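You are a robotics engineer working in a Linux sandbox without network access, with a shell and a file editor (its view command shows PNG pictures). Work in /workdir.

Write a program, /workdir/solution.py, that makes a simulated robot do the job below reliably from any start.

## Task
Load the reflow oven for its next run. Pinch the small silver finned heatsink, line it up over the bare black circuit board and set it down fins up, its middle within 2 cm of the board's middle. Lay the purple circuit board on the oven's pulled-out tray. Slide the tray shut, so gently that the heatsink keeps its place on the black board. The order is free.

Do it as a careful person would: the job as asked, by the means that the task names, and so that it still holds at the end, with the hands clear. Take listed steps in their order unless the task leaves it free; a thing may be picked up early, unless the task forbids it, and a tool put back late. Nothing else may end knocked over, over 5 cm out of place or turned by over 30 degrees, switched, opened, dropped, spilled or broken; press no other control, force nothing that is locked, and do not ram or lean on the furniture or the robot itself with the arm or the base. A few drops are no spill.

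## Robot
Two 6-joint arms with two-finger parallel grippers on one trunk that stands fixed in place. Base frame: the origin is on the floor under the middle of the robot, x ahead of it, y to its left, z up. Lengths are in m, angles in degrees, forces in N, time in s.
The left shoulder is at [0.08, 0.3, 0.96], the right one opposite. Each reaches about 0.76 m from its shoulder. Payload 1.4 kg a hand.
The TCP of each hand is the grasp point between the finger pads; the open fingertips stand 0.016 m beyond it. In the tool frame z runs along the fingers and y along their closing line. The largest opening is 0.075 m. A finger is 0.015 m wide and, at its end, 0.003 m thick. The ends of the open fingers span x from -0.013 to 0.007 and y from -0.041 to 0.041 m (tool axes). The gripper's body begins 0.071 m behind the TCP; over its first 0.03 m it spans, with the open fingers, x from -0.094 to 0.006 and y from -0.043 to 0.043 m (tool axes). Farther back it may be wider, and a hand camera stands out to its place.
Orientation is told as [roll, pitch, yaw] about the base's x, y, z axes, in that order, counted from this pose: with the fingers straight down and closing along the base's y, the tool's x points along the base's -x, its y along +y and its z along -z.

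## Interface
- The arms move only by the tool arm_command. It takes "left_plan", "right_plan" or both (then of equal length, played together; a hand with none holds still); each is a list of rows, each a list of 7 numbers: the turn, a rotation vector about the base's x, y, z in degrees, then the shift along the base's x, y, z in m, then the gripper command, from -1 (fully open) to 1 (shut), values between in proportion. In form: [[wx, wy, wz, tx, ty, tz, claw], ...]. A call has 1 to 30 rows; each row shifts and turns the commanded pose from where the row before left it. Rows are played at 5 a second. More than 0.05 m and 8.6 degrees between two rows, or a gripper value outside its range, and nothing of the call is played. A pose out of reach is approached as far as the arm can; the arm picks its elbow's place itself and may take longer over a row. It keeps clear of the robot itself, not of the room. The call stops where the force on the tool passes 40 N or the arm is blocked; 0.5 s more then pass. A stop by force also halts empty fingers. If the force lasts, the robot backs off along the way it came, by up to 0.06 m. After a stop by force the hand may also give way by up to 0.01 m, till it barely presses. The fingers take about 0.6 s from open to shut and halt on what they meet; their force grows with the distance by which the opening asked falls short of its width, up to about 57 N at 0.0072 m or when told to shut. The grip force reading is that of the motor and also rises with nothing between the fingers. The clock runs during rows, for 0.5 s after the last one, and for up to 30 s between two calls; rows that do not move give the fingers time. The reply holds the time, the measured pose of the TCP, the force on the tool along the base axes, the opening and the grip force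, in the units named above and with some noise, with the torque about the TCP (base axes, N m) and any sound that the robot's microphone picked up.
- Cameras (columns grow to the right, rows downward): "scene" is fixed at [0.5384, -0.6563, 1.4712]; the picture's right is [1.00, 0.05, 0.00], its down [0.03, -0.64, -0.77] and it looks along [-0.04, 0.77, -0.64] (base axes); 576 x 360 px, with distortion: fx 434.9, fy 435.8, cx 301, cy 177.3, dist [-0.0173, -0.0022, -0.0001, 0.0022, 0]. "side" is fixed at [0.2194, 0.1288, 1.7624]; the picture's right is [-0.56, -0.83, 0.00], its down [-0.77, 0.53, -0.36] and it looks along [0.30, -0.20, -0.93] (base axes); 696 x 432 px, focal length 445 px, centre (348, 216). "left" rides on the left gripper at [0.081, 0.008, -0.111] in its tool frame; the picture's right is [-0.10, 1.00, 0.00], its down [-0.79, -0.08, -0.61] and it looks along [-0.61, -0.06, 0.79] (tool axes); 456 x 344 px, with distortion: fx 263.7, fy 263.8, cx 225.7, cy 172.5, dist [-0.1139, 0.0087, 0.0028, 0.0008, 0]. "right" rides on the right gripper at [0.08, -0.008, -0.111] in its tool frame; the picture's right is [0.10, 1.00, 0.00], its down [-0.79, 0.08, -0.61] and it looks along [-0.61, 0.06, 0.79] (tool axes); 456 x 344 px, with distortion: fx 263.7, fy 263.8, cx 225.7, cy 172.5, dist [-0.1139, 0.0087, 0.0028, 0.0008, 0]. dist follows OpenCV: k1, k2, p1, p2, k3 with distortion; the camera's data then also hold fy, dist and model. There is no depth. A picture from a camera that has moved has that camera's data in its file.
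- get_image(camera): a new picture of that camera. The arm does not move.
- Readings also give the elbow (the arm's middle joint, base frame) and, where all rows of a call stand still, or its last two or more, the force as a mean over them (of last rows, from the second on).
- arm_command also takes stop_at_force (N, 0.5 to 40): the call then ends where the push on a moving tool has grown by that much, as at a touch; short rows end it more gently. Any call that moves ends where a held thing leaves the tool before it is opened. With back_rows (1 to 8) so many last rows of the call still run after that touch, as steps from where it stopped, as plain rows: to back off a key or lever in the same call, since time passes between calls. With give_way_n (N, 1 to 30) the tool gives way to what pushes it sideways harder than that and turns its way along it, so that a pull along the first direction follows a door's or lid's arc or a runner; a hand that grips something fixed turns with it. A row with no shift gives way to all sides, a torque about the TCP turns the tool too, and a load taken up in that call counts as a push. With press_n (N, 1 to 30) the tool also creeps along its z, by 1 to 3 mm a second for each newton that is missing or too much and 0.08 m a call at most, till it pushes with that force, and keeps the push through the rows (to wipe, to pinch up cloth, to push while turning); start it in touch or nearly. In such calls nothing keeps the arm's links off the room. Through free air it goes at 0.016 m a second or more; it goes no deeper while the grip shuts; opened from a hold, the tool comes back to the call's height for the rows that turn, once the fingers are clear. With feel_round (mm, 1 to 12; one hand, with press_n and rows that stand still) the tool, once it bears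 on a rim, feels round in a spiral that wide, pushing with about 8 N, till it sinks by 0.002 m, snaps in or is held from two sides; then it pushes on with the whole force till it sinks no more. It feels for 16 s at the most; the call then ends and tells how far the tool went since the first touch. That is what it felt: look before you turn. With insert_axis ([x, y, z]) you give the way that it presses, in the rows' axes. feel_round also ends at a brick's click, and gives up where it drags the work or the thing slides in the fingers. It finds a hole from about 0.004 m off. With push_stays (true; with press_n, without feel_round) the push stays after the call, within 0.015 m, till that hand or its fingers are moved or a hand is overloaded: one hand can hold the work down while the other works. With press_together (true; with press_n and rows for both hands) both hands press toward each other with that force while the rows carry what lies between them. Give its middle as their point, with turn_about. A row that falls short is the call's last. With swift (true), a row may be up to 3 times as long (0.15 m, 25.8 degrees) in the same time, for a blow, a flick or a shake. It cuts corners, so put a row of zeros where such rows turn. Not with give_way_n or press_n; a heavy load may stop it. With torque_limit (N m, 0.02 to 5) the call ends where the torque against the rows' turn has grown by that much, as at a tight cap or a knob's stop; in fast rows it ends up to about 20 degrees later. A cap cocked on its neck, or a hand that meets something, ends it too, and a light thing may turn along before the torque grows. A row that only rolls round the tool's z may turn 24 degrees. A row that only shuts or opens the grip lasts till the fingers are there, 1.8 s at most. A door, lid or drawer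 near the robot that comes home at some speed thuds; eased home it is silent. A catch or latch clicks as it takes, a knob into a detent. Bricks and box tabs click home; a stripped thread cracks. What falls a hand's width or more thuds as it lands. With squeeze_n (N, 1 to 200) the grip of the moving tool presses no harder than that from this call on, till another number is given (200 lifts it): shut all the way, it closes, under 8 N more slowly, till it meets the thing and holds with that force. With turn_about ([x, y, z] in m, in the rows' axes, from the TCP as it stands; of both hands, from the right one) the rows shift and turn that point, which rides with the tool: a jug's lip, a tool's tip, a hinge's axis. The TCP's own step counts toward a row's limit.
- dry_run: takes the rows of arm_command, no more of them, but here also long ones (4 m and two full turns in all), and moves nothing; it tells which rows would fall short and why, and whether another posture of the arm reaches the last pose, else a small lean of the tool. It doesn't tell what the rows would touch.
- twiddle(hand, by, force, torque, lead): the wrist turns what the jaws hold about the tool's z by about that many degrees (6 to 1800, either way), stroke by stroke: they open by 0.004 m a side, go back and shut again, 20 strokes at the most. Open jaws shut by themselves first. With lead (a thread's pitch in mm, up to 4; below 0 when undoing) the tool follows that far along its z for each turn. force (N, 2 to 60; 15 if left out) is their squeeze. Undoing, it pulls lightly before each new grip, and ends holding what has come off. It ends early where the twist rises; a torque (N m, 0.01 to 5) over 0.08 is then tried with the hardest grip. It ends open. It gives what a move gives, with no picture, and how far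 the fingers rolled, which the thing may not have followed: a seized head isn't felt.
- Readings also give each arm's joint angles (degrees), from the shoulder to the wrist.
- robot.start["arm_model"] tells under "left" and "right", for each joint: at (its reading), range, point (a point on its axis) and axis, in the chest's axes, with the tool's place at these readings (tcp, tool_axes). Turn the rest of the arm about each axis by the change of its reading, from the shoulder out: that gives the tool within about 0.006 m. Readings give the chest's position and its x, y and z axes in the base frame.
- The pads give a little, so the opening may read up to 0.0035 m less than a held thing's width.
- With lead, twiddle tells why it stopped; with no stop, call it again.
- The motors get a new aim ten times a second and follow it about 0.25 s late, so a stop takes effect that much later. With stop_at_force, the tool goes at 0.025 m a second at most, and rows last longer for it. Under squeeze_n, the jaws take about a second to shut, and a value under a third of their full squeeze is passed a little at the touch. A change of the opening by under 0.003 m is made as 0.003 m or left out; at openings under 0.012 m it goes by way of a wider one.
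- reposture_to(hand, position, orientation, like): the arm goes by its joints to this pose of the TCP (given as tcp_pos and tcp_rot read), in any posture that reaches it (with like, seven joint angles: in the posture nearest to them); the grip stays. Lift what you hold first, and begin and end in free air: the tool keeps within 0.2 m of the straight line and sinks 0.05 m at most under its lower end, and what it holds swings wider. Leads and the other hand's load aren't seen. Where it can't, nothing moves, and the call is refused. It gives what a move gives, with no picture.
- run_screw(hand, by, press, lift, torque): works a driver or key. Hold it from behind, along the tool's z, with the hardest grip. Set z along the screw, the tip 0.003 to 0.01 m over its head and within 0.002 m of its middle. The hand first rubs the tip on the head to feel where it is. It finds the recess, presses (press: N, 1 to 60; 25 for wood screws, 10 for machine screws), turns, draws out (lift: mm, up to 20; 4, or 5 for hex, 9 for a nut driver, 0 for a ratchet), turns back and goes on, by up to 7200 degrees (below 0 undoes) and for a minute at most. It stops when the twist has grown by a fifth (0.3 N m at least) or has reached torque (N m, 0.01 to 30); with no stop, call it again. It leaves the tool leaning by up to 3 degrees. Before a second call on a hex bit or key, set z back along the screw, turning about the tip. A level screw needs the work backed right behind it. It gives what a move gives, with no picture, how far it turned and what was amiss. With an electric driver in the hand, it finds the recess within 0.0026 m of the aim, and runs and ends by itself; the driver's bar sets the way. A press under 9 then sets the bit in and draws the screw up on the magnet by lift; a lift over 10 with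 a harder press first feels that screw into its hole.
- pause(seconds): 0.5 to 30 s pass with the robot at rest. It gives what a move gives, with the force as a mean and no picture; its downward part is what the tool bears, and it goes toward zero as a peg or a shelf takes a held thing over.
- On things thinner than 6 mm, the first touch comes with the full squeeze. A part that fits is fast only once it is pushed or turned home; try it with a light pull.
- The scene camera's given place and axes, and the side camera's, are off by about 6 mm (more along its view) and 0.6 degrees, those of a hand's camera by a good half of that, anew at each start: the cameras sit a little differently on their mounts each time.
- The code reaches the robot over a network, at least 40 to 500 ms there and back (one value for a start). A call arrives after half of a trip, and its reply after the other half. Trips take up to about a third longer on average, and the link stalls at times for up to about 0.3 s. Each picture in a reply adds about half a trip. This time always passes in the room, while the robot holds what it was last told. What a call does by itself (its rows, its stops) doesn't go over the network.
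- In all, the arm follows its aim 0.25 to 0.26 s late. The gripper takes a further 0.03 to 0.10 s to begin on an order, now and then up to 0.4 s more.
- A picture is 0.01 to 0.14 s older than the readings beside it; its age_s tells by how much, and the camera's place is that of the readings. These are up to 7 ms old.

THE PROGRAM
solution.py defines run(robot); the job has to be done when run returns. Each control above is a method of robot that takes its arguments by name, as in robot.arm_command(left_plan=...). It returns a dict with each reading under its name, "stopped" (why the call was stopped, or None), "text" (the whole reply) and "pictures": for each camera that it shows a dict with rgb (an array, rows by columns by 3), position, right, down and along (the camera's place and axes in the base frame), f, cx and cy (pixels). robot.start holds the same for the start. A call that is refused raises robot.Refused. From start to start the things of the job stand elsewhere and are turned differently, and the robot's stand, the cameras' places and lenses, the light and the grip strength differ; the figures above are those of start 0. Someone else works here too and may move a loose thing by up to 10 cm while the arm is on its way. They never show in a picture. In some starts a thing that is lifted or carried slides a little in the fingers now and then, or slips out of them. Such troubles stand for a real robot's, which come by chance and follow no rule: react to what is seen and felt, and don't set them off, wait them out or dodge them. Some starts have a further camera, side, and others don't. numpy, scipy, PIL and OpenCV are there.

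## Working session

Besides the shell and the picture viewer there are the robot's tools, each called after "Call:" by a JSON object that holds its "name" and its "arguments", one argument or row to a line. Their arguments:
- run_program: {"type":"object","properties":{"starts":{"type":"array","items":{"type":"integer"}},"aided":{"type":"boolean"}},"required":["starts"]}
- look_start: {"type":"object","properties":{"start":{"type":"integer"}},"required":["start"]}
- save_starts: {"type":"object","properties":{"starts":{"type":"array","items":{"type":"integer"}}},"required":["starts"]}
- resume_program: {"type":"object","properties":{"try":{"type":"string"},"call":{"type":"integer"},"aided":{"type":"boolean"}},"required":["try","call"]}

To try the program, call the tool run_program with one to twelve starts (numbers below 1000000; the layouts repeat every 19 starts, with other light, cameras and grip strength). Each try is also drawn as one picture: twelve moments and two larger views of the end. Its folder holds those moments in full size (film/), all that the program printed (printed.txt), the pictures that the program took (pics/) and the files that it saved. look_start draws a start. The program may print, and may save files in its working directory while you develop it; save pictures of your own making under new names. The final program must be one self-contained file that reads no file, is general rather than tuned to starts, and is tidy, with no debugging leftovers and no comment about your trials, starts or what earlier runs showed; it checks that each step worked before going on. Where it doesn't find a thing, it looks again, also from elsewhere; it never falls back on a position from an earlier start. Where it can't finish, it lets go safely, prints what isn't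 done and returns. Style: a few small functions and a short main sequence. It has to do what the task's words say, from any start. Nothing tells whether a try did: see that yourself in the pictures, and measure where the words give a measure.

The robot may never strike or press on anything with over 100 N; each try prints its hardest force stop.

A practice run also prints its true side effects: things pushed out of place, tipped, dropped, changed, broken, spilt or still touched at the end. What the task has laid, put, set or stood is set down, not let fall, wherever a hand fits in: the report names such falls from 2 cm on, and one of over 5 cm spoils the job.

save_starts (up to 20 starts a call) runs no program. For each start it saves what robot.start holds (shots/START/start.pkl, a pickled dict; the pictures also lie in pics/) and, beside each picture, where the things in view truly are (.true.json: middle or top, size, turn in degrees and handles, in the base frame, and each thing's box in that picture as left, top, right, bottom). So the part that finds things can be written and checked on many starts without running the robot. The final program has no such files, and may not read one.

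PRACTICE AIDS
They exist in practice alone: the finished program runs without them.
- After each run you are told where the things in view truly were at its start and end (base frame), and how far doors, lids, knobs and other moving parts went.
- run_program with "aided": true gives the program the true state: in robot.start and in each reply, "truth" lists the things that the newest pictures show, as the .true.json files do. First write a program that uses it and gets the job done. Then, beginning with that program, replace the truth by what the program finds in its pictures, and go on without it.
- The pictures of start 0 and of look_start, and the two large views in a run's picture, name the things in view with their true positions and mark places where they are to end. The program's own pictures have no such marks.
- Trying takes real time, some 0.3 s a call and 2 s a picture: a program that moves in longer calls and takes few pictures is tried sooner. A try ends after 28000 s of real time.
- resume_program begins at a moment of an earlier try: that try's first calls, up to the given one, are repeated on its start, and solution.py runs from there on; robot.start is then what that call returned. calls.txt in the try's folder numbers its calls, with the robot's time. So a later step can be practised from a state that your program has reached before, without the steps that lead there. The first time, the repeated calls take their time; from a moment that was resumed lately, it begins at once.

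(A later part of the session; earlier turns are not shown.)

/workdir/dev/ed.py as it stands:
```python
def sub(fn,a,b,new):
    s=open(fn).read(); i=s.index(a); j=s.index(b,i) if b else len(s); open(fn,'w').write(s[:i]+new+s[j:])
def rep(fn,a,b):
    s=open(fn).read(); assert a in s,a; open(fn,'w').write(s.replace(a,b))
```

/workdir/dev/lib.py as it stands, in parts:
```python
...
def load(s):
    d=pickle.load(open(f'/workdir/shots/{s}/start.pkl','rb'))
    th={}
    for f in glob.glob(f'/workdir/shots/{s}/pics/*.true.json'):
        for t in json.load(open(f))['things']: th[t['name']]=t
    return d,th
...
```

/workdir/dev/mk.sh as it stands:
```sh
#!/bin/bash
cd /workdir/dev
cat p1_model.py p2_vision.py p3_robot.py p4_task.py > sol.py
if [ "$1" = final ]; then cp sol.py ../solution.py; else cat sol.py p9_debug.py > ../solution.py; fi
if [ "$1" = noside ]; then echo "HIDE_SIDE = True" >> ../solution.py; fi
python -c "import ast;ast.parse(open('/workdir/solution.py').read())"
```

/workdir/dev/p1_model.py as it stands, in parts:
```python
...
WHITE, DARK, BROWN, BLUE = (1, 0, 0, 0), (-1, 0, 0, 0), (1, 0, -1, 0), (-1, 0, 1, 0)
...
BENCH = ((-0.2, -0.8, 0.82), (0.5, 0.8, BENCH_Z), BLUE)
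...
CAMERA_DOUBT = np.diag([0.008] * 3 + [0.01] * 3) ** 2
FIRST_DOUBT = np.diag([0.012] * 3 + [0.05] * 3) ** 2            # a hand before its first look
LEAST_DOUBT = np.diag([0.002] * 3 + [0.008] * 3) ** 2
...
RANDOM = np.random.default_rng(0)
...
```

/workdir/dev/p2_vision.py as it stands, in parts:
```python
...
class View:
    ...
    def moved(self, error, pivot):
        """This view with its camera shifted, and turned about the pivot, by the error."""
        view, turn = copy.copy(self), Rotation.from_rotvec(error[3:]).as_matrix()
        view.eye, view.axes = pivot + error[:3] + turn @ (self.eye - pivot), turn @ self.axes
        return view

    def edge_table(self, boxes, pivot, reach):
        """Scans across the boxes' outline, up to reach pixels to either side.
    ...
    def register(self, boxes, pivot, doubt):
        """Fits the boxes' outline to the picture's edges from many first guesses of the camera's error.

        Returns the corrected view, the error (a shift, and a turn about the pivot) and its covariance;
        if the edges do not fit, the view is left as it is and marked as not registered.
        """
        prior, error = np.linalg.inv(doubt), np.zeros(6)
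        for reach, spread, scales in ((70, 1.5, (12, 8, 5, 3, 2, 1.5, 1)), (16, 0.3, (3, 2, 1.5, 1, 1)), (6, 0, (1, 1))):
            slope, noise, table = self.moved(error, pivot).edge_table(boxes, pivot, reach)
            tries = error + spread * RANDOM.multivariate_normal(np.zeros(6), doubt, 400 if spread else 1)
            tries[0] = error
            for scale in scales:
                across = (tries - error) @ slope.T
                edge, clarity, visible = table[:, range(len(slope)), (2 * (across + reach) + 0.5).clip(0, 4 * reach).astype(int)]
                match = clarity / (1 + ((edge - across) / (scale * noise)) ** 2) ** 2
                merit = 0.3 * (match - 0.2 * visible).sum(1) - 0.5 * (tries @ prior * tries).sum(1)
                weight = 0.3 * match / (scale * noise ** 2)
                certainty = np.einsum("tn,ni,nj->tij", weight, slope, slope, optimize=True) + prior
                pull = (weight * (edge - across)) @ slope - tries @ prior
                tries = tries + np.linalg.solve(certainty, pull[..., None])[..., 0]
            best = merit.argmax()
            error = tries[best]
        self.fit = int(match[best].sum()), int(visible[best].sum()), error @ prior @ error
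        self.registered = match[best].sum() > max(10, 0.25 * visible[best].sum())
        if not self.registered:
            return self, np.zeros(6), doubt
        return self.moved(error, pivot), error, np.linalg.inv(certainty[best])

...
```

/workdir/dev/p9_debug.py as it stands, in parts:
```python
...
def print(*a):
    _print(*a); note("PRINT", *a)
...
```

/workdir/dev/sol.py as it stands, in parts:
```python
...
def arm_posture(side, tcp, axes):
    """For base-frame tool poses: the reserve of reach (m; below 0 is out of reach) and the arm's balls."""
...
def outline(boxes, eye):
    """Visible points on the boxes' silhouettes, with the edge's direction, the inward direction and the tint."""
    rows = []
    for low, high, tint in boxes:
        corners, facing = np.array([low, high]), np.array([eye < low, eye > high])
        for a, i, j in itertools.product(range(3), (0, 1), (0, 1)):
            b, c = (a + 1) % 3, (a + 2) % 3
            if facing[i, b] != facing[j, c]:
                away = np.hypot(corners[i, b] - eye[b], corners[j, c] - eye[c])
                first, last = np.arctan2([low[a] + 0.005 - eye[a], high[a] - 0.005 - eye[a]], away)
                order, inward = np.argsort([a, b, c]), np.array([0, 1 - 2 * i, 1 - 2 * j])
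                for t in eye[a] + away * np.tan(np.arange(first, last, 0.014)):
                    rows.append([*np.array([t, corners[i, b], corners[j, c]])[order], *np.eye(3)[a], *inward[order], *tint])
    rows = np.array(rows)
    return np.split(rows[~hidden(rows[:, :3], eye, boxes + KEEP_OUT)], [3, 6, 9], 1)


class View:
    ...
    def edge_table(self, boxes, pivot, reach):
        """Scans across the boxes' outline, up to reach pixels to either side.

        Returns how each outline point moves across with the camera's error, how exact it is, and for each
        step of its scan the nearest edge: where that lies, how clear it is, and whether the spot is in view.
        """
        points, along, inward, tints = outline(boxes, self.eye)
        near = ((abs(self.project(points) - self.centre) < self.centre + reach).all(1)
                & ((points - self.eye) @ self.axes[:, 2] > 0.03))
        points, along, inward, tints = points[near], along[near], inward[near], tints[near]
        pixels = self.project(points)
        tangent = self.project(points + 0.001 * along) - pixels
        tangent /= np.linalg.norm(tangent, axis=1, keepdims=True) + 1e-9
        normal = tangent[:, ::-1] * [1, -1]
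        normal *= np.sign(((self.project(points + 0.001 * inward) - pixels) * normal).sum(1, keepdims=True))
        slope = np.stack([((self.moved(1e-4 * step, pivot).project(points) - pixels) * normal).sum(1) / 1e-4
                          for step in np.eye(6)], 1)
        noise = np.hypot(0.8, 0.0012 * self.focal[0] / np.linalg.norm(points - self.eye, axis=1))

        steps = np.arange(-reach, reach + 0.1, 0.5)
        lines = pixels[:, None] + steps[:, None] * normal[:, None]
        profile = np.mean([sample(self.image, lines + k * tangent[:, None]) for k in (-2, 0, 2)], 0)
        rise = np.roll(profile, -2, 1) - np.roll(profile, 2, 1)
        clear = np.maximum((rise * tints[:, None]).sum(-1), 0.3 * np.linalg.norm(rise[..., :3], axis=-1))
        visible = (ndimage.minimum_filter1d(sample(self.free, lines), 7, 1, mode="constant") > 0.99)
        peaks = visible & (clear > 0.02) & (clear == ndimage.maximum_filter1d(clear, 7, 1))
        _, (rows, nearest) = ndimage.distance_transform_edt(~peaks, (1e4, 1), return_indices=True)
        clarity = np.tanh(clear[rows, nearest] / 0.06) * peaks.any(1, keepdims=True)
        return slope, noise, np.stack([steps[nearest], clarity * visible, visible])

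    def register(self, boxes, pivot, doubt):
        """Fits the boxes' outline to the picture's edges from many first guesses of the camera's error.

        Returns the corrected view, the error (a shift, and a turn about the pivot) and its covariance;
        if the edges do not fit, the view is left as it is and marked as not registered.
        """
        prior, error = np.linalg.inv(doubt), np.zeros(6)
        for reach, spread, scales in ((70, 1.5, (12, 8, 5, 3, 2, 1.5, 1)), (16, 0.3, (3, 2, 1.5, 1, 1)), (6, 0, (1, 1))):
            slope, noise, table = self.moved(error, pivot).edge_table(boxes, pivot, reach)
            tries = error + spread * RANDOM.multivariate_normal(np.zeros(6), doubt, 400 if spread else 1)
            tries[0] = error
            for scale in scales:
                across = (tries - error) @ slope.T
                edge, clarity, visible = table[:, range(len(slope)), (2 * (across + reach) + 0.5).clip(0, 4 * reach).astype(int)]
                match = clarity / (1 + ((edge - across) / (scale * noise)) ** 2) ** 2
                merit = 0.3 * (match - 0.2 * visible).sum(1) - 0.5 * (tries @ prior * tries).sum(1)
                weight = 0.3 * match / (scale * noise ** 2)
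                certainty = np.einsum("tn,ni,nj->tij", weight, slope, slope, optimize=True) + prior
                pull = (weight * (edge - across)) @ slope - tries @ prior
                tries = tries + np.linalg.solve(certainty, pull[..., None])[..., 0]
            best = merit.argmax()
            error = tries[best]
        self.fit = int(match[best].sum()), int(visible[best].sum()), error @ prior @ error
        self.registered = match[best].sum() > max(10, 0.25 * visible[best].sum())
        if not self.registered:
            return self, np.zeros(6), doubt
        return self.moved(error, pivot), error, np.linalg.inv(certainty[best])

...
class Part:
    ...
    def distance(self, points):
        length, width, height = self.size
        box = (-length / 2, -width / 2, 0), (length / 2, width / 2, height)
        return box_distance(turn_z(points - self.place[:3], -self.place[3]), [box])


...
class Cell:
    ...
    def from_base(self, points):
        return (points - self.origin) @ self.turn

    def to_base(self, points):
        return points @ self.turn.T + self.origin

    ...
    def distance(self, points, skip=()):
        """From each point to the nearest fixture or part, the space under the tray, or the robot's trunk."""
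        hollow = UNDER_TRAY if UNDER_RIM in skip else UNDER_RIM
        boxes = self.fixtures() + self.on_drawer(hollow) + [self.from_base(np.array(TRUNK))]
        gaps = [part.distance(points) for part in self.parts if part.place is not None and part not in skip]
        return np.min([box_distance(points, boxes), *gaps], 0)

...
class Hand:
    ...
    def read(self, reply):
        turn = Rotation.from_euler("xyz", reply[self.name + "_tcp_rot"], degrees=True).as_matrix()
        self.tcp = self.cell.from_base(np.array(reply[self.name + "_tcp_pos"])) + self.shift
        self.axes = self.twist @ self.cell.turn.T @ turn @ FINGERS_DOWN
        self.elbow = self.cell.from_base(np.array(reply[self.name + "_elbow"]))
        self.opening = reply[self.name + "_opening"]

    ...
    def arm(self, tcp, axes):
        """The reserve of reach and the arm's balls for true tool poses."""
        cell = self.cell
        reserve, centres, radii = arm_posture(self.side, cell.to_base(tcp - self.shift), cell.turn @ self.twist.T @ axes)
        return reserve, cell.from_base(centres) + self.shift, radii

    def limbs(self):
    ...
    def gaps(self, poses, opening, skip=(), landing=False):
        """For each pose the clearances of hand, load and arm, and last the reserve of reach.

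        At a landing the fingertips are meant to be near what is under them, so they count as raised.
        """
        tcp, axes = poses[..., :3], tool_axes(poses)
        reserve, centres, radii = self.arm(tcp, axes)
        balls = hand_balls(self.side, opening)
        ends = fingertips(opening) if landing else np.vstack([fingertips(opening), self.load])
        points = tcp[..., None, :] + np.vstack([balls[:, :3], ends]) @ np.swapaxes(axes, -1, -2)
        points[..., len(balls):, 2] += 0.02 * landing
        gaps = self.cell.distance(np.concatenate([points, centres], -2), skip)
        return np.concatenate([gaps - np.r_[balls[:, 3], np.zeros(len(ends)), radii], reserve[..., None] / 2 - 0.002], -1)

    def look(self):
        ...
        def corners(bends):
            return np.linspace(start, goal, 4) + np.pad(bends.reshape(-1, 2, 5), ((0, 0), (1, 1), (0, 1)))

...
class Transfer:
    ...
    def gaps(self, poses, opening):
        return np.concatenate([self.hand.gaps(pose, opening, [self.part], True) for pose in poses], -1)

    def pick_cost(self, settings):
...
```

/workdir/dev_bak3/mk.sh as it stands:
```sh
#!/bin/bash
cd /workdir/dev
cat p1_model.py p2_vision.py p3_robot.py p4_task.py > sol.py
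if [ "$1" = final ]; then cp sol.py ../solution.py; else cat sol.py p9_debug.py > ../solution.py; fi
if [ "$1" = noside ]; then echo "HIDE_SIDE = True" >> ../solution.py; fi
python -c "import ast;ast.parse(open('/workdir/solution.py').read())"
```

View /workdir/view/a.png

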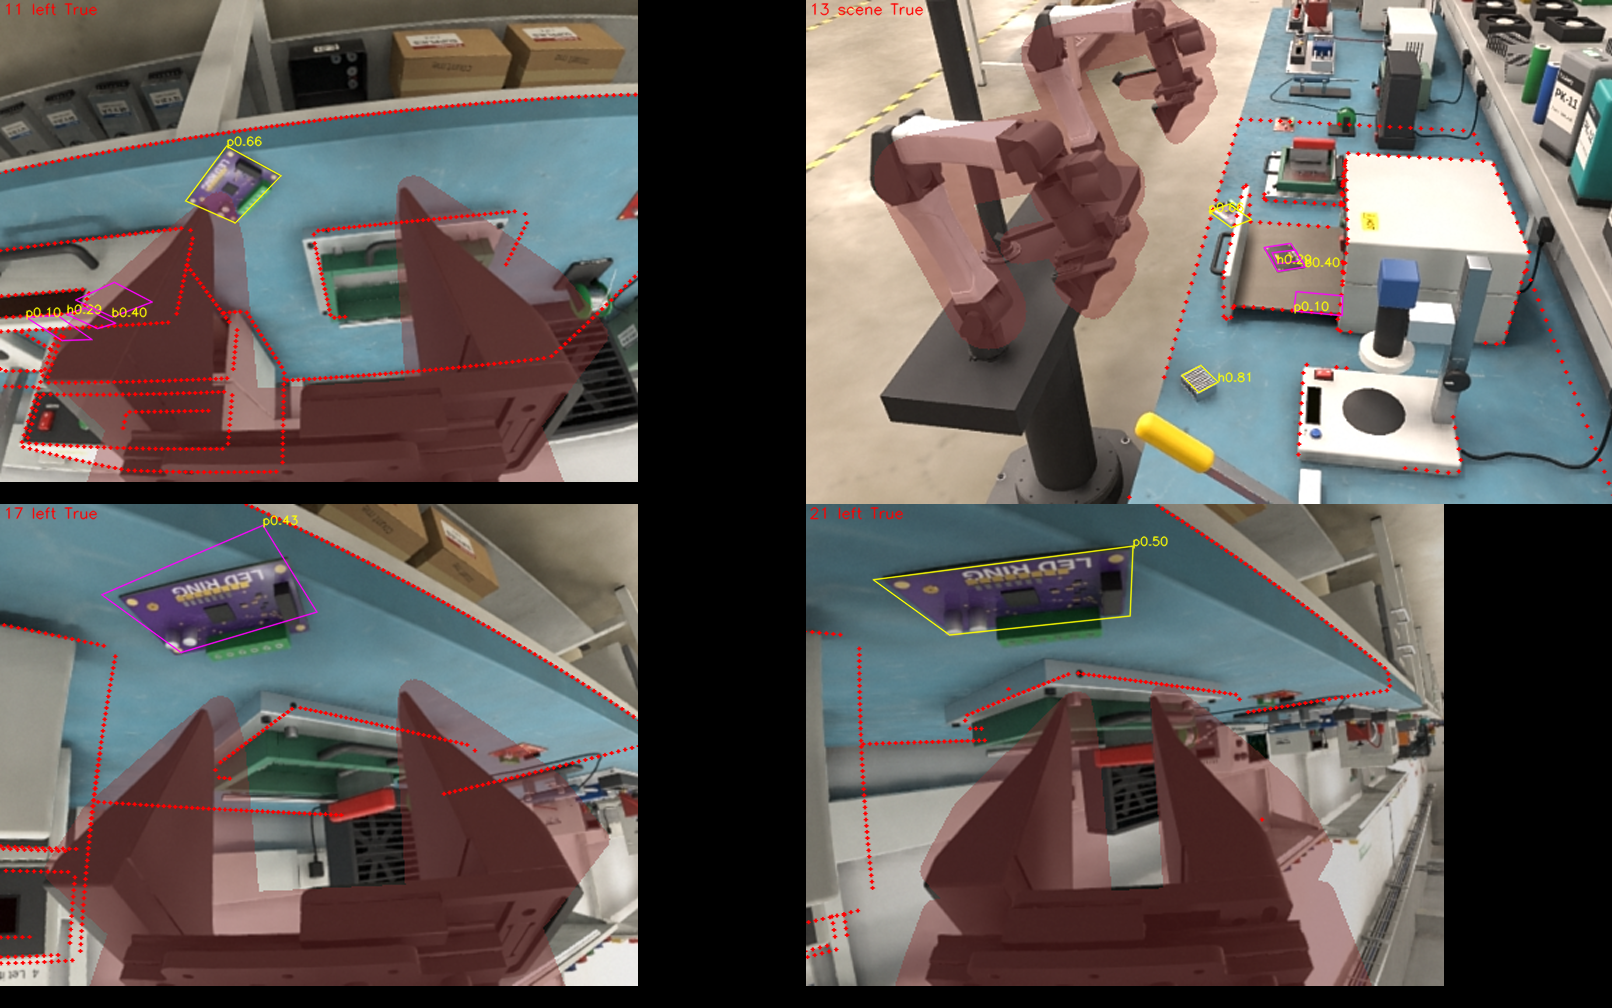

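```bash
cd /workdir/dev; cat > merr.py <<'E'
import sys,glob,re,numpy as np,pickle
E=[]
for pat in sys.argv[1:]:
  for d in sorted(glob.glob(f'/workdir/runs/{pat}_*')):
    N=open(d+'/notes.txt').read(); L=pickle.load(open(d+'/log.pkl','rb'))
    t=[t for t in L['log'][0][2]['truth'] if t['name']=='reflow oven tray'][0]['top']
    o=(L['origin'][0][:2]-t[:2])*1e3; yaw=np.degrees(L['origin'][1][1,0])
    e=[]
    for m in re.finditer(r'\[(\d+)\]   measure (\w+) True .*\] \[([-\d ]+)\]\[.*\] true \[([-\d ]+)\]',N):
        a,b=[np.array(x.split(),float) for x in m.groups()[2:]]; e.append((int(m[1]),m[2],np.linalg.norm((a-b)[:2])))
    E+=[x[2] for x in e]
    print(d[-12:],o.round(),round(yaw,1),[(a,b,round(c)) for a,b,c in e if c>5])
print(np.percentile(E,[50,90,95,99]),len(E))
E
python merr.py 011 012 028 029; cat reg.py | head -60
```

```text
/011_start20 [-1. -0.] -0.6 []
/011_start23 [  1. -10.] -0.1 []
/011_start24 [2. 3.] -0.0 []
/011_start25 [-18. -23.] 0.5 [(17, 'purpl', 8), (28, 'purpl', 7), (30, 'purpl', 6), (35, 'purpl', 6), (132, 'black', 18), (137, 'black', 18)]
/011_start27 [ 0. -3.] 0.9 []
/011_start28 [ 3. -3.] -0.7 []
/011_start29 [ 0. -4.] -0.6 []
/011_start30 [  8. -11.] -0.1 []
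/011_start31 [ 5. -4.] -1.1 []
/011_start33 [ 6. -5.] 0.0 [(20, 'purpl', 6)]
/011_start35 [-2.  7.] 1.1 []
/011_start37 [ 4. -5.] -0.0 []
/012_start38 [ -2. -14.] -0.1 []
/012_start40 [11. -2.] -1.1 []
/012_start41 [  6. -13.] -1.2 []
/012_start43 [13. -0.] -0.5 []
/012_start45 [-12.  10.] 0.4 []
"""replays logged runs: landmark-only registration, graded by the fine fit at the true places"""
from tm import *
import sol
from multiprocessing import Pool
class Fake:
    def __init__(s,L): s.start=L['log'][0][2]; s.reply=None
    def get_image(s,camera): return s.reply
def replay(r):
    L=loadrun(r); TT=truths(L); rb=Fake(L); o,turn=L['origin']
    cell=Cell(rb,np.r_[o,np.degrees(np.arctan2(turn[1,0],turn[0,0]))]); t0=None
    for t in L['log'][0][2]['truth']:
        if t['name']=='reflow oven tray': t0=np.array(t['top'])*[1,1,0]
    H={h.name:h for h in cell.hands}
    for i,(n,kw,rep) in enumerate(L['log']):
        if n=='arm_command':
            for h in cell.hands:
                b=h.pose; h.read(rep); h.doubt=h.doubt+DRIFT*stride(h.pose-b)
        if n=='get_image' and kw['camera'] in H and i in L['views']:
            h=H[kw['camera']]; rb.reply=rep; cell.slid=L['views'][i][3]; h.load=NO_LOAD
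            held=None
            for k,p in TT[i].items():
                if p[2]>0.893 or (p[2]>0.858 and abs(p[1])>.16):
                    if np.linalg.norm(p[:3]-h.tcp)<.08: held=k; h.load=(parts[k].points(p)-h.tcp)@h.axes*1.15
            v=h.look(); v.rgb=rep['pictures'][kw['camera']]['rgb']; v.cam=kw['camera']; v.slid=cell.slid
            yield i,h,v,{k:p for k,p in TT[i].items() if k!=held},L
def grade(r):
    out=[]
    for i,h,v,T,L in replay(r):
        for k,tr in T.items():
            P=parts[k]; d=np.linalg.norm(tr[:3]-v.eye)
            if d>.3 or v.slid>0: continue
            if k=='black board' and np.linalg.norm(T.get('heatsink',np.zeros(3))[:2]-tr[:2])<.04: continue
            m,t,q=v.measure(P.details,tr,FIX)
            if q==0: continue
            e=(m-tr[:3]-[0,0,P.details[0][0]])*1e3; s=(m-v.eye)/np.linalg.norm(m-v.eye); a=np.cross(s,[0,0,1]); a/=np.linalg.norm(a); u=np.cross(a,s)
            out.append((r,i,k,q,np.degrees(np.arcsin(-s[2])),d,e,np.array([e@a,e@u,e@s]),np.degrees(t),v.fit,v.registered,np.sqrt(np.diag(h.doubt))[:3]*1e3))
    return out
if __name__=='__main__':
    runs=[os.path.basename(p) for a in sys.argv[2:] for p in sorted(glob.glob('/workdir/runs/'+a+'*'))]
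    with Pool(2) as p: R=sum(p.map(grade,runs),[])
    for r,i,k,q,dep,d,e,es,t,fit,ok,sd in R:
        if sys.argv[1]=='v' or (sys.argv[1]=='b' and (abs(es[:2]).max()>4 or abs(es[2])>9) and q>.65 and d<.25): print(r[2:3]+r[9:],i+1,k[:4],f'q{q:.2f} dep{dep:.0f} d{d*100:.0f}',e,es,t,fit[0],fit[1],sd,'' if ok else 'UNREG')
    for k in parts:
        E=np.array([np.r_[x[7],x[8]] for x in R if x[2]==k and x[3]>.65 and x[5]<.25]); np.set_printoptions(precision=1)
        print(k,len(E),'mean',E.mean(0),'sd',E.std(0),'max',abs(E).max(0))Traceback (most recent call last):
  File "/workdir/dev/merr.py", line 5, in <module>
    N=open(d+'/notes.txt').read(); L=pickle.load(open(d+'/log.pkl','rb'))
                                                 ~~~~^^^^^^^^^^^^^^^^^^^
FileNotFoundError: [Errno 2] No such file or directory: '/workdir/runs/012_start51/log.pkl'
```

```bash
cd /workdir/dev; sed -i "s|^    N=open|    if not glob.glob(d+'/log.pkl'): continue\n    N=open|" merr.py; python merr.py 012 028 029 | tail -26
```

```text
/012_start45 [-12.  10.] 0.4 []
/012_start53 [ -4. -26.] -0.5 []
/012_start55 [3. 9.] -1.5 []
/012_start69 [-1.  4.] 0.1 []
/012_start87 [  1. -10.] -1.1 [(14, 'purpl', 5)]
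028_start200 [-3. 16.] -0.0 [(22, 'purpl', 6)]
028_start201 [-2. -9.] -0.9 []
028_start202 [ 1. -2.] 0.5 []
028_start203 [5. 3.] -0.6 []
028_start204 [-2.  2.] 0.3 [(22, 'purpl', 12), (27, 'purpl', 12)]
028_start205 [ 3. -3.] 0.9 [(98, 'heats', 6)]
028_start206 [-6.  1.] 0.7 []
028_start207 [-1. -1.] -0.8 []
028_start208 [ 3. -5.] -0.5 []
028_start209 [ 4. -1.] -0.1 []
029_start206 [12.  9.] 0.2 []
029_start210 [ 3. -8.] 0.7 []
029_start211 [-4.  0.] -0.1 []
029_start212 [-6. 23.] 0.7 [(18, 'purpl', 19), (22, 'purpl', 17)]
029_start213 [-6.  2.] 0.9 []
029_start214 [-12.  -9.] 0.4 [(15, 'purpl', 12), (20, 'purpl', 12)]
029_start215 [ 2. -2.] 1.4 [(174, 'heats', 6)]
029_start216 [-7. -8.] -0.5 []
029_start217 [ 8. 15.] 1.1 [(53, 'black', 9)]
029_start218 [-13. -21.] -1.1 []
[ 1.41421356  3.60555128  4.78885438 12.0631493 ] 249
```

```bash
cd /workdir/dev; time python reg.py b 028 029 011_start25 012_start53 2>&1 | cut -c1-170 | tail -40
```

```text
8200 18 purp q0.96 dep39 d22 [ 8. -6.  2.] [4. 8. 6.] [-1.  1. -1.] 85 187 [1. 1. 1.] 
8200 22 purp q0.97 dep38 d19 [ 7. -6.  3.] [5. 8. 4.] [-1.  1. -1.] 79 153 [1. 1. 1.] 
8202 17 purp q0.88 dep43 d21 [ 8. -2. -8.] [ 5. -2. 10.] [-1.  1.  0.] 142 201 [1. 0. 1.] 
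8202 21 purp q0.86 dep32 d18 [ 9. -2. -9.] [ 6. -3. 11.] [ 0. -0.  1.] 118 180 [2. 0. 1.] 
8202 156 blac q0.88 dep27 d22 [-3. -0.  6.] [-2.  4. -5.] [0. 2. 0.] 104 237 [1. 1. 1.] 
8202 158 blac q0.95 dep20 d20 [-2.  0.  6.] [-1.  5. -4.] [ 1.  1. -0.] 102 229 [1. 1. 1.] 
8203 99 heat q1.00 dep37 d22 [ 0. -5.  4.] [ 4.  4. -1.] [0. 1. 1.] 91 170 [1. 2. 1.] 
8203 152 blac q0.90 dep14 d21 [-9. -6.  5.] [ -5.   2. -11.] [-0.  2.  1.] 101 222 [1. 3. 1.] 
8204 22 purp q0.82 dep38 d22 [ 15.  -5. -10.] [ 6.  1. 18.] [ 0. -0. -0.] 142 270 [1. 1. 1.] 
8204 27 purp q0.75 dep20 d18 [14. -4.  0.] [ 7.  5. 12.] [-1. -1. -2.] 120 262 [2. 2. 1.] 
8205 17 purp q0.87 dep41 d23 [4. 3. 2.] [-1.  5.  2.] [-1.  3. -1.] 178 315 [1. 1. 1.] 
8205 22 purp q0.89 dep41 d20 [3. 5. 2.] [-1.  5.  3.] [-0.  4. -0.] 94 136 [1. 2. 1.] 
8206 17 purp q0.98 dep55 d20 [ 7. -3. -6.] [4. 1. 8.] [-0.  1.  0.] 99 157 [1. 0. 1.] 
8206 120 heat q0.99 dep37 d20 [14.  3. -6.] [-7.  3. 14.] [1. 0. 1.] 80 155 [3. 3. 2.] 
8207 39 purp q0.89 dep49 d20 [  1.   1. -10.] [ 0. -5.  8.] [ 1. -0.  0.] 63 99 [1. 1. 3.] 
8207 43 purp q0.79 dep45 d18 [-2. -1. -9.] [-1. -7.  5.] [-0. -2. -0.] 115 164 [0. 0. 1.] 
8209 205 blac q0.76 dep16 d20 [-7. -1.  5.] [-5.  3. -7.] [-0.  1. -0.] 138 254 [1. 0. 1.] 
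9206 142 blac q0.93 dep27 d22 [-5.  1.  6.] [-5.  6. -3.] [ 0.  1. -0.] 147 272 [1. 1. 0.] 
9206 147 blac q0.74 dep15 d20 [-4. -6.  5.] [-5.  3. -7.] [ 1.  0. -1.] 84 121 [2. 3. 1.] 
9206 180 purp q0.84 dep44 d24 [-1.  3.  7.] [-3.  5. -5.] [ 1. -0.  0.] 211 304 [0. 1. 1.] 
9212 125 heat q1.00 dep40 d22 [ 2. -1.  4.] [ 0.  4. -1.] [1. 1. 0.] 89 137 [1. 1. 1.] 
9214 137 blac q0.94 dep30 d25 [ 1. -5.  4.] [ 5.  2. -4.] [-1. -1. -1.] 196 370 [0. 1. 0.] 
9217 156 purp q0.91 dep40 d22 [-5.  8.  9.] [ -4.   1. -12.] [-1. -0. -1.] 193 355 [0. 1. 0.] 
125 17 purp q0.74 dep40 d21 [10. -6. -6.] [ 1.  3. 12.] [-3.  4. -2.] 111 216 [1. 1. 1.] 
125 22 purp q0.84 dep36 d17 [ 8. -5. -6.] [ 3.  1. 11.] [-4.  5. -3.] 68 167 [1. 2. 1.] 
125 35 purp q0.81 dep34 d17 [ 10. -10.  -8.] [ 4.  1. 16.] [-2.  4. -2.] 89 210 [1. 1. 1.] 
253 15 heat q1.00 dep40 d21 [ 5.  3. -0.] [-4.  2.  3.] [-0. -0. -0.] 81 151 [2. 3. 1.] 
253 22 blac q0.98 dep35 d24 [8. 5. 4.] [-7.  6.  2.] [-0.  1. -0.] 213 418 [1. 1. 1.] 
253 26 purp q0.96 dep45 d22 [2. 3. 2.] [-1.  4.  1.] [-2.  3. -1.] 96 182 [1. 2. 1.] 
heatsink 70 mean [-0.5  1.5 -0.8  0.1 -0.1  0.1] sd [1.8 1.3 3.  0.6 0.7 0.7] max [ 7.2  4.1 13.6  1.8  2.7  2.3]
black board 26 mean [-1.   2.6 -3.6  0.2  0.1 -0.1] sd [2.7 1.4 2.6 0.4 0.9 0.5] max [ 7.4  6.1 10.6  1.2  2.   1.2]
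purple board 69 mean [ 0.5  1.5  0.3 -0.3  0.3 -0.2] sd [2.1 2.3 6.  1.2 1.6 0.9] max [ 7.2  7.7 17.5  4.5  4.5  3.4]
real	2m19.553s
user	4m22.642s
sys	0m7.416s
```

```bash
cd /workdir/dev; python show.py 028_start204:22 028_start202:17 028_start200:18 029_start214:15
```

```text
(no output)
```

View /workdir/view/a.png

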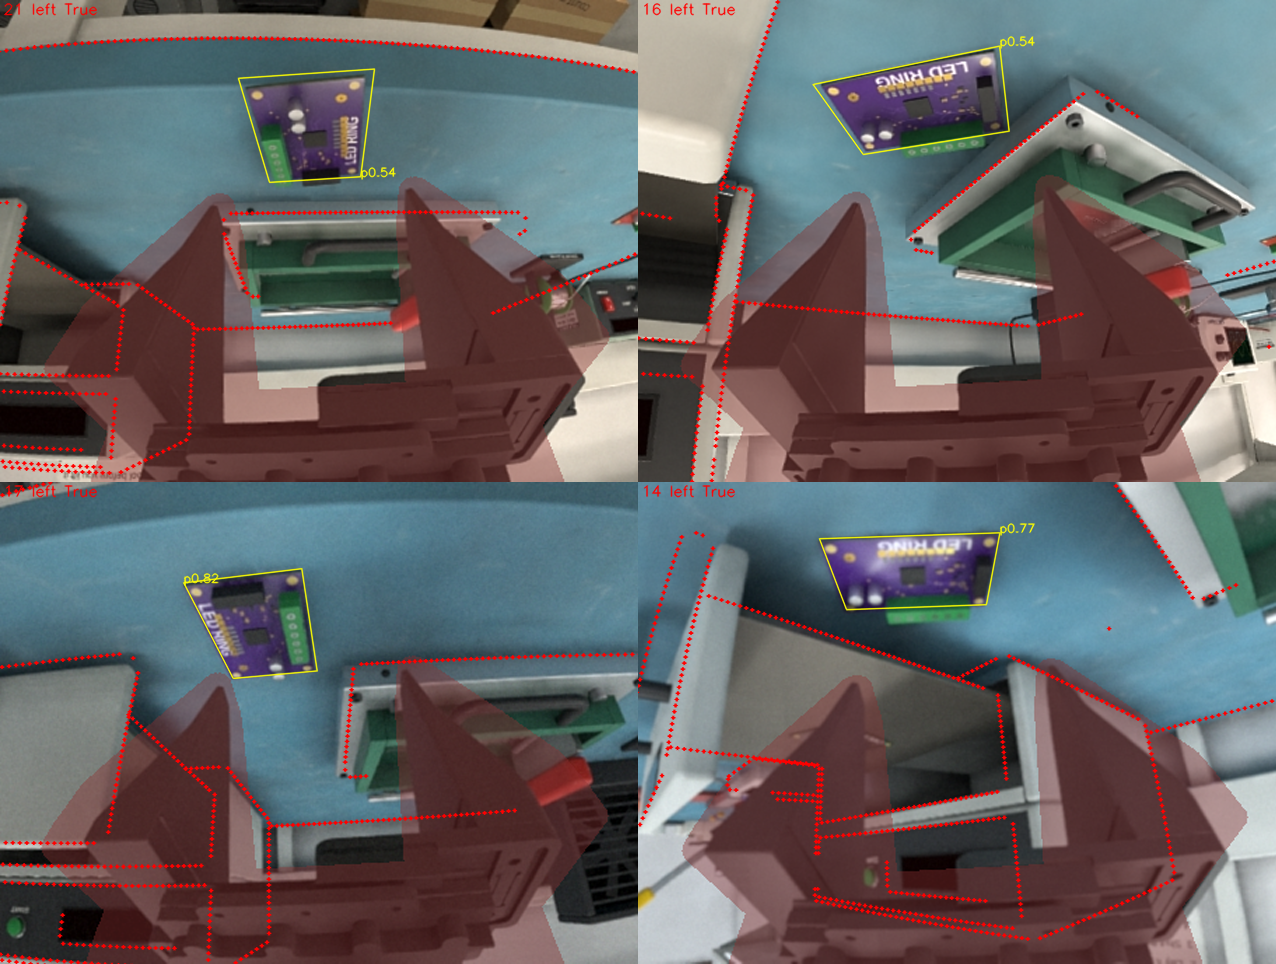

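```bash
cd /workdir/dev; python - <<'E'
from ed import *
sub('reg.py',"    for k in parts:\n        E=",None,'''    for k in parts:
        A=[x for x in R if x[2]==k and x[5]<.25 and x[4]>22]
        E=np.array([np.r_[x[7],x[8]] for x in A if x[3]>.65]); np.set_printoptions(precision=1); n=np.linalg.norm(E[:,:3],axis=1)
        print(k,len(E),'mean',E.mean(0),'sd',E.std(0),'pct',np.percentile(n,[50,90,100]),'lost',[(x[0][2]+x[0][9:],x[1]+1) for x in A if x[3]<=.65])
''')
rep('p1_model.py','''    BENCH,
]''','''    ((-0.08, 0.301, 0.8705), (0.12, 0.539, 0.871), WHITE),      # its top, as its sides mirror the bench
    BENCH,
]''')
E
./mk.sh; time python reg.py n 028 029 011_start25 012_start53 2>&1 | cut -c1-400 | tail -40
python - <<'E'
from ed import *
rep('p1_model.py',"FIRST_DOUBT = np.diag([0.012] * 3 + [0.05] * 3) ** 2  ","FIRST_DOUBT = np.diag([0.014] * 3 + [0.05] * 3) ** 2  ")
sub('p2_vision.py',"        prior, error = np.linalg.inv(doubt), np.zeros(6)","        self.fit =",'''        prior, error = np.linalg.inv(doubt), np.zeros(6)
        stages = (70, 2.5, (12, 8, 5, 3, 2, 1.5, 1)), (16, 0.6, (3, 2, 1.5, 1, 1)), (6, 0, (1, 1))
        for reach, spread, scales in stages:
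            slope, noise, table = self.moved(error, pivot).edge_table(boxes, pivot, reach)
            spreads = spread * np.linspace(0, 1, 600 if spread else 1)[:, None] ** 0.5
            tries = error + spreads * RANDOM.multivariate_normal(np.zeros(6), doubt, len(spreads))
            for scale in scales:
                across = (tries - error) @ slope.T
                steps = (2 * (across + reach) + 0.5).clip(0, 4 * reach).astype(int)
                edge, clarity, visible = table[:, range(len(slope)), steps]
                match = clarity / (1 + ((edge - across) / (scale * noise)) ** 2) ** 2
                surprise = 1 + (tries @ prior * tries).sum(1, keepdims=True) / 12
                merit = 0.3 * (match - 0.2 * visible).sum(1) - 6 * np.log(surprise[:, 0])
                weight = 0.3 * match / (scale * noise ** 2)
                certainty = (weight[:, None] * slope.T) @ slope + prior / surprise[..., None]
                pull = (weight * (edge - across)) @ slope - tries @ prior / surprise
                tries = tries + np.linalg.solve(certainty, pull[..., None])[..., 0]
            best = merit.argmax()
            error = tries[best]
''')
E
./mk.sh; time python reg.py b 028 029 011_start25 012_start53 2>&1 | cut -c1-400 | tail -40
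```

```text
heatsink 64 mean [-0.4  1.4 -0.9  0.1 -0.1  0. ] sd [1.8 1.3 2.7 0.6 0.6 0.5] pct [ 2.8  5.4 15.7] lost []
black board 19 mean [-0.4  2.2 -2.6  0.   0.  -0.1] sd [2.5 1.3 2.6 0.3 0.9 0.4] pct [4.  7.7 9.5] lost []
purple board 70 mean [ 0.1  1.8 -0.9 -0.1 -0.2 -0. ] sd [1.9 2.  4.6 0.8 0.8 0.7] pct [ 3.9  9.  14.2] lost []
8200 18 purp q0.96 dep40 d23 [-2.  0.  9.] [ 0.  6. -7.] [-0.  2. -0.] 120 232 [1. 1. 1.] 
8202 17 purp q0.88 dep43 d21 [ 8. -2. -8.] [ 5. -2. 10.] [-1.  1.  0.] 149 253 [1. 0. 1.] 
8202 21 purp q0.86 dep32 d18 [12. -2. -9.] [ 7. -2. 13.] [0. 0. 1.] 133 208 [1. 0. 1.] 
8202 156 blac q0.88 dep27 d22 [-3. -0.  6.] [-1.  4. -5.] [-0.  2.  0.] 111 251 [1. 1. 1.] 
8203 99 heat q1.00 dep37 d22 [ 1. -5.  3.] [ 4.  4. -1.] [0. 1. 2.] 93 170 [1. 2. 1.] 
8203 152 blac q0.90 dep14 d21 [-4. -8.  3.] [ 0.  1. -9.] [-1.  1.  0.] 110 246 [1. 2. 0.] 
8204 22 purp q0.82 dep39 d23 [5. 0. 3.] [0. 5. 2.] [1. 1. 0.] 171 273 [1. 1. 1.] 
8204 27 purp q0.75 dep21 d19 [ 1. -1.  6.] [ 2.  6. -2.] [-0.  1. -0.] 141 292 [1. 1. 1.] 
8206 120 heat q0.99 dep38 d21 [5. 4. 0.] [-5.  2.  3.] [ 1.  1. -0.] 88 166 [3. 3. 2.] 
8206 172 blac q0.93 dep27 d22 [-5.  0.  7.] [-5.  6. -4.] [ 0.  1. -1.] 126 238 [1. 1. 0.] 
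8206 213 purp q0.82 dep43 d25 [-1.  1.  6.] [-2.  4. -5.] [ 0. -1.  0.] 213 327 [0. 1. 0.] 
8207 43 purp q0.78 dep46 d19 [1. 0. 7.] [ 1.  5. -4.] [-0. -1.  0.] 117 180 [0. 0. 1.] 
9206 99 heat q1.00 dep40 d22 [-5. -4.  4.] [ 4.  0. -7.] [1. 1. 1.] 102 177 [1. 1. 1.] 
9206 142 blac q0.93 dep27 d22 [-7.  2.  5.] [-7.  4. -2.] [-0. -0. -1.] 154 293 [2. 1. 1.] 
9206 147 blac q0.74 dep15 d20 [-5. -5.  5.] [-6.  4. -5.] [ 0.  1. -1.] 84 138 [2. 4. 1.] 
9206 180 purp q0.84 dep44 d24 [-1.  3.  7.] [-3.  4. -5.] [ 0. -0.  0.] 214 306 [0. 1. 1.] 
9212 22 purp q0.76 dep25 d17 [ 2. -0.  6.] [ 2.  6. -1.] [0. 0. 1.] 127 237 [1. 0. 1.] 
9212 83 blac q1.00 dep37 d10 [-4. -2.  4.] [ 4.  3. -3.] [0. 0. 2.] 92 162 [2. 1. 0.] 
9212 125 heat q1.00 dep40 d22 [ 2. -2.  4.] [ 0.  4. -1.] [ 0.  1. -0.] 90 137 [1. 1. 1.] 
9213 185 heat q1.00 dep38 d21 [-4. -4.  2.] [ 4. -0. -4.] [0. 0. 0.] 100 169 [1. 2. 1.] 
9213 188 heat q0.96 dep29 d19 [-4. -4.  1.] [ 4. -0. -3.] [ 0. -0.  0.] 107 177 [2. 2. 1.] 
9214 137 blac q0.94 dep30 d25 [ 1. -7.  4.] [ 6.  2. -4.] [-0. -0. -1.] 206 394 [0. 1. 0.] 
9214 137 purp q0.69 dep31 d25 [ -2. -10.   5.] [  3.  -1. -11.] [ 1. -2. -1.] 206 394 [0. 1. 0.] 
9217 24 purp q0.82 dep43 d19 [-5.  5.  3.] [ 4. -2. -6.] [ 1. -1. -1.] 146 252 [2. 1. 1.] 
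9217 156 purp q0.90 dep40 d22 [-5. 12.  9.] [ -6.   0. -14.] [-2.  0. -1.] 199 353 [0. 2. 0.] 
253 15 heat q1.00 dep40 d21 [4. 3. 0.] [-5.  2.  2.] [-0. -0. -1.] 82 150 [2. 3. 1.] 
heatsink 63 mean [-0.1  1.4 -1.3  0.2 -0.1  0.1] sd [1.9 1.3 2.8 0.6 0.6 0.5] pct [3.2 6.3 8. ] lost []
black board 18 mean [-0.2  2.6 -3.3  0.   0.2 -0.1] sd [2.9 1.1 1.5 0.2 0.7 0.6] pct [5.3 8.  8.7] lost []
purple board 70 mean [ 0.1  1.8 -1.6 -0.  -0.2  0. ] sd [1.8 1.5 4.7 0.8 0.9 0.7] pct [ 4.2  8.3 15.7] lost []
real	2m11.475s
user	4m10.519s
sys	0m6.853s

real	2m35.447s
user	4m54.382s
sys	0m10.227s
```

```bash
cd /workdir/dev; python - <<'E'
from ed import *
rep('p4_task.py','''        return np.concatenate([self.hand.gaps(pose, opening, [self.part], True) for pose in poses], -1)
''','''        """The hand's clearances at a landing, above it and half way between."""
        return np.concatenate(self.hand.gaps(np.linspace(*poses, 3), opening, [self.part], True), -1)
''')
rep('p2_vision.py','''        points, along, inward, tints = points[near]''','''        near |= not near.any()
        points, along, inward, tints = points[near]''')
rep('p2_vision.py','''                    rows.append([*np.array([t, corners[i, b], corners[j, c]])[order], *np.eye(3)[a], *inward[order], *tint])
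''','''                    point = np.array([t, corners[i, b], corners[j, c]])
                    rows.append([*point[order], *np.eye(3)[a], *inward[order], *tint])
''')
rep('p2_vision.py','''        self.fit = int(match[best].sum()), int(visible[best].sum()), error @ prior @ error
''','''        self.fit = int(match[best].sum()), int(visible[best].sum()), error @ prior @ error  # DEBUG
''')
rep('p3_robot.py','''        cell = self.cell
        reserve, centres, radii = arm_posture(self.side, cell.to_base(tcp - self.shift), cell.turn @ self.twist.T @ axes)
        return reserve, cell.from_base(centres) + self.shift, radii
''','''        as_read = self.cell.to_base(tcp - self.shift), self.cell.turn @ self.twist.T @ axes
        reserve, centres, radii = arm_posture(self.side, *as_read)
        return reserve, self.cell.from_base(centres) + self.shift, radii
''')
rep('p3_robot.py','''        gaps = self.cell.distance(np.concatenate([points, centres], -2), skip)
        return np.concatenate([gaps - np.r_[balls[:, 3], np.zeros(len(ends)), radii], reserve[..., None] / 2 - 0.002], -1)
''','''        radii = np.r_[balls[:, 3], np.zeros(len(ends)), radii]
        gaps = self.cell.distance(np.concatenate([points, centres], -2), skip) - radii
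        return np.concatenate([gaps, reserve[..., None] / 2 - 0.002], -1)
''')
rep('mk.sh','then cp sol.py ../solution.py;',"then grep -v '# DEBUG' sol.py > ../solution.py;")
E
./mk.sh; awk 'length>120{print FILENAME": "FNR": "length}' p[1-4]*.py; python dry.py; python -m pyflakes sol.py 2>&1 | head
```

```text
0 purp l sh[-5 10] g13 z945 r0 | heat r sh[  5 -10] g5 z977 r0 cpu10
1 purp l sh[ 0 10] g12 z946 r0 | heat r sh[0 0] g14 z963 r0 cpu9
2 purp l sh[-5  0] g3 z945 r0 | heat r sh[  0 -15] g10 z986 r0 cpu10
3 purp l sh[-5  0] g18 z946 r0 | heat r sh[0 0] g11 z983 r0 cpu9
4 purp l sh[ 0 10] g8 z946 r0 | heat r sh[0 0] g16 z976 r0 cpu9
5 purp l sh[ 0 30] g11 z946 r0 | heat r sh[-10   0] g9 z979 r0 cpu9
6 purp l sh[-10   5] g9 z947 r0 | heat r sh[0 0] g13 z982 r0 cpu9
7 purp l sh[-5 -5] g11 z948 r0 | heat r sh[0 0] g13 z979 r0 cpu8
8 purp l sh[  5 -15] g14 z947 r0 | heat r sh[ 0 -5] g17 z969 r0 cpu9
9 purp l sh[0 0] g12 z946 r0 | heat r sh[-5  0] g22 z953 r0 cpu9
10 purp l sh[0 0] g10 z947 r0 | heat r sh[0 0] g16 z974 r0 cpu9
11 purp l sh[  0 -10] g5 z945 r0 | heat r sh[0 0] g18 z961 r0 cpu8
12 purp l sh[ -5 -10] g17 z946 r0 | heat r sh[0 0] g17 z966 r0 cpu9
13 purp l sh[-5 25] g11 z946 r0 | heat r sh[0 0] g7 z977 r0 cpu9
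14 purp l sh[-5  0] g7 z945 r0 | heat r sh[0 0] g18 z963 r0 cpu8
15 purp l sh[-5  5] g9 z947 r0 | heat r sh[0 0] g10 z986 r0 cpu9
16 purp l sh[ 5 10] g14 z946 r0 | heat r sh[0 0] g8 z969 r0 cpu9
17 purp l sh[ 0 10] g12 z946 r0 | heat r sh[0 0] g8 z970 r0 cpu8
18 purp l sh[ 0 15] g8 z1028 r0 | heat r sh[ 0 -5] g14 z970 r0 cpu9
python3.13: No module named pyflakes
```

```bash
cd /workdir/dev; cat > carry.py <<'E'
import sys,glob,re,numpy as np,pickle
for pat in sys.argv[1:]:
  for d in sorted(glob.glob(f'/workdir/runs/{pat}_*')):
    if not glob.glob(d+'/log.pkl'): continue
    L=pickle.load(open(d+'/log.pkl','rb'))
    if not isinstance(L,dict) or 'truth' not in L['log'][0][2]: continue
    t0=np.array([t for t in L['log'][0][2]['truth'] if t['name']=='reflow oven tray'][0]['top'])*[1,1,0]
    out=[]; on=None
    for i,(n,kw,r) in enumerate(L['log']):
        if n!='arm_command': continue
        h='left' if 'left_plan' in kw else 'right'
        if kw.get('squeeze_n')==30: on=[r['t'],[],i]
        if on:
            on[1].append(np.array(r[h+'_tcp_pos'])-t0)
            if r['stopped'] or kw[h+'_plan'][0][6]<1:
                P=np.array(on[1]); ln=np.linalg.norm(np.diff(P,axis=0),axis=1).sum()
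                out.append(f"{h[0]} {r['t']-on[0]:.0f}s {i-on[2]}c {ln*100:.0f}cm zmax{(P[:,2].max()-P[0,2])*1e3:.0f}@{(P[P[:,2].argmax(),:2]*1e3).round()}"+(f" SLIP at {(P[-1]*1e3).round()} from {(P[0]*1e3).round()}" if r['stopped'] else '')); on=None
    if pat in('028','029') or any('SLIP' in o for o in out): print(d[-12:],' | '.join(out))
E
python carry.py 008 011 012 013 014 015 016 028 029
```

```text
/012_start40 l 63s 46c 44cm zmax80@[-47.  95.] | r 9s 6c 6cm zmax39@[  -9. -208.] SLIP at [  -9. -208.  908.] from [  -9. -194.  870.] | l 5s 3c 2cm zmax10@[ -1. 116.] SLIP at [ -1. 116. 916.] from [-13. 114. 906.] | r 44s 31c 41cm zmax129@[-15. -22.]
s/013_start2 l 57s 42c 41cm zmax82@[-47. 111.] | l 36s 28c 22cm zmax51@[-40.  93.] | r 12s 7c 9cm zmax64@[ -17. -244.] SLIP at [ -17. -244.  931.] from [ -25. -282.  867.] | r 50s 34c 48cm zmax122@[-27. -20.]
028_start200 l 40s 34c 36cm zmax76@[-45. 112.] | r 42s 33c 37cm zmax102@[-20. -86.]
028_start201 l 47s 32c 29cm zmax69@[-10.  87.] | r 72s 49c 51cm zmax93@[ -22. -180.]
028_start202 l 52s 40c 31cm zmax82@[-29.  97.] | r 56s 40c 39cm zmax95@[   1. -141.]
028_start203 l 44s 38c 32cm zmax80@[-44. 110.] | r 66s 52c 56cm zmax107@[ -16. -102.]
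028_start204 l 77s 53c 47cm zmax78@[-25. 123.] | r 62s 41c 43cm zmax100@[ -31. -192.]
028_start205 l 54s 44c 46cm zmax77@[-45. 118.] | r 61s 49c 69cm zmax117@[-32. -58.]
028_start206 l 43s 30c 30cm zmax76@[ 2. 73.] | r 70s 47c 47cm zmax99@[-26. -89.]
028_start207 l 53s 38c 38cm zmax86@[-25.  60.] | r 51s 36c 47cm zmax98@[ -10. -100.]
028_start208 l 62s 55c 62cm zmax80@[-45.  64.] | r 38s 32c 31cm zmax101@[-19. -86.]
028_start209 l 35s 30c 25cm zmax79@[-23. 160.] SLIP at [-23. 160. 943.] from [-92. 256. 864.] | l 40s 35c 28cm zmax76@[-18. 121.] | r 55s 43c 39cm zmax107@[ -19. -111.]
029_start206 l 40s 28c 29cm zmax76@[-4. 76.] | r 69s 46c 47cm zmax98@[-18. -88.]
029_start210 l 42s 34c 28cm zmax84@[-13. 124.] | r 43s 33c 36cm zmax92@[ -12. -151.]
029_start211 l 62s 49c 45cm zmax78@[-57.  87.] | r 62s 49c 54cm zmax114@[-22. -17.]
029_start212 l 84s 66c 65cm zmax89@[-15. -49.] | r 77s 60c 63cm zmax107@[-32. -38.]
029_start213 l 47s 38c 46cm zmax76@[-41. -46.] | r 56s 45c 54cm zmax107@[-20. -41.]
029_start214 l 40s 31c 29cm zmax86@[-35. 131.] | r 77s 60c 67cm zmax112@[-20. -26.]
029_start215 l 53s 46c 44cm zmax77@[-52.  76.] | r 55s 44c 52cm zmax109@[-32. -42.]
029_start216 l 80s 53c 43cm zmax79@[-51. 111.] | r 109s 69c 65cm zmax107@[-31. -84.]
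029_start217 l 52s 40c 31cm zmax83@[ -7. 117.] | r 50s 39c 36cm zmax100@[-24. -86.]
029_start218 l 41s 34c 37cm zmax75@[-27.  86.] | r 40s 33c 39cm zmax81@[ -20. -190.]
```

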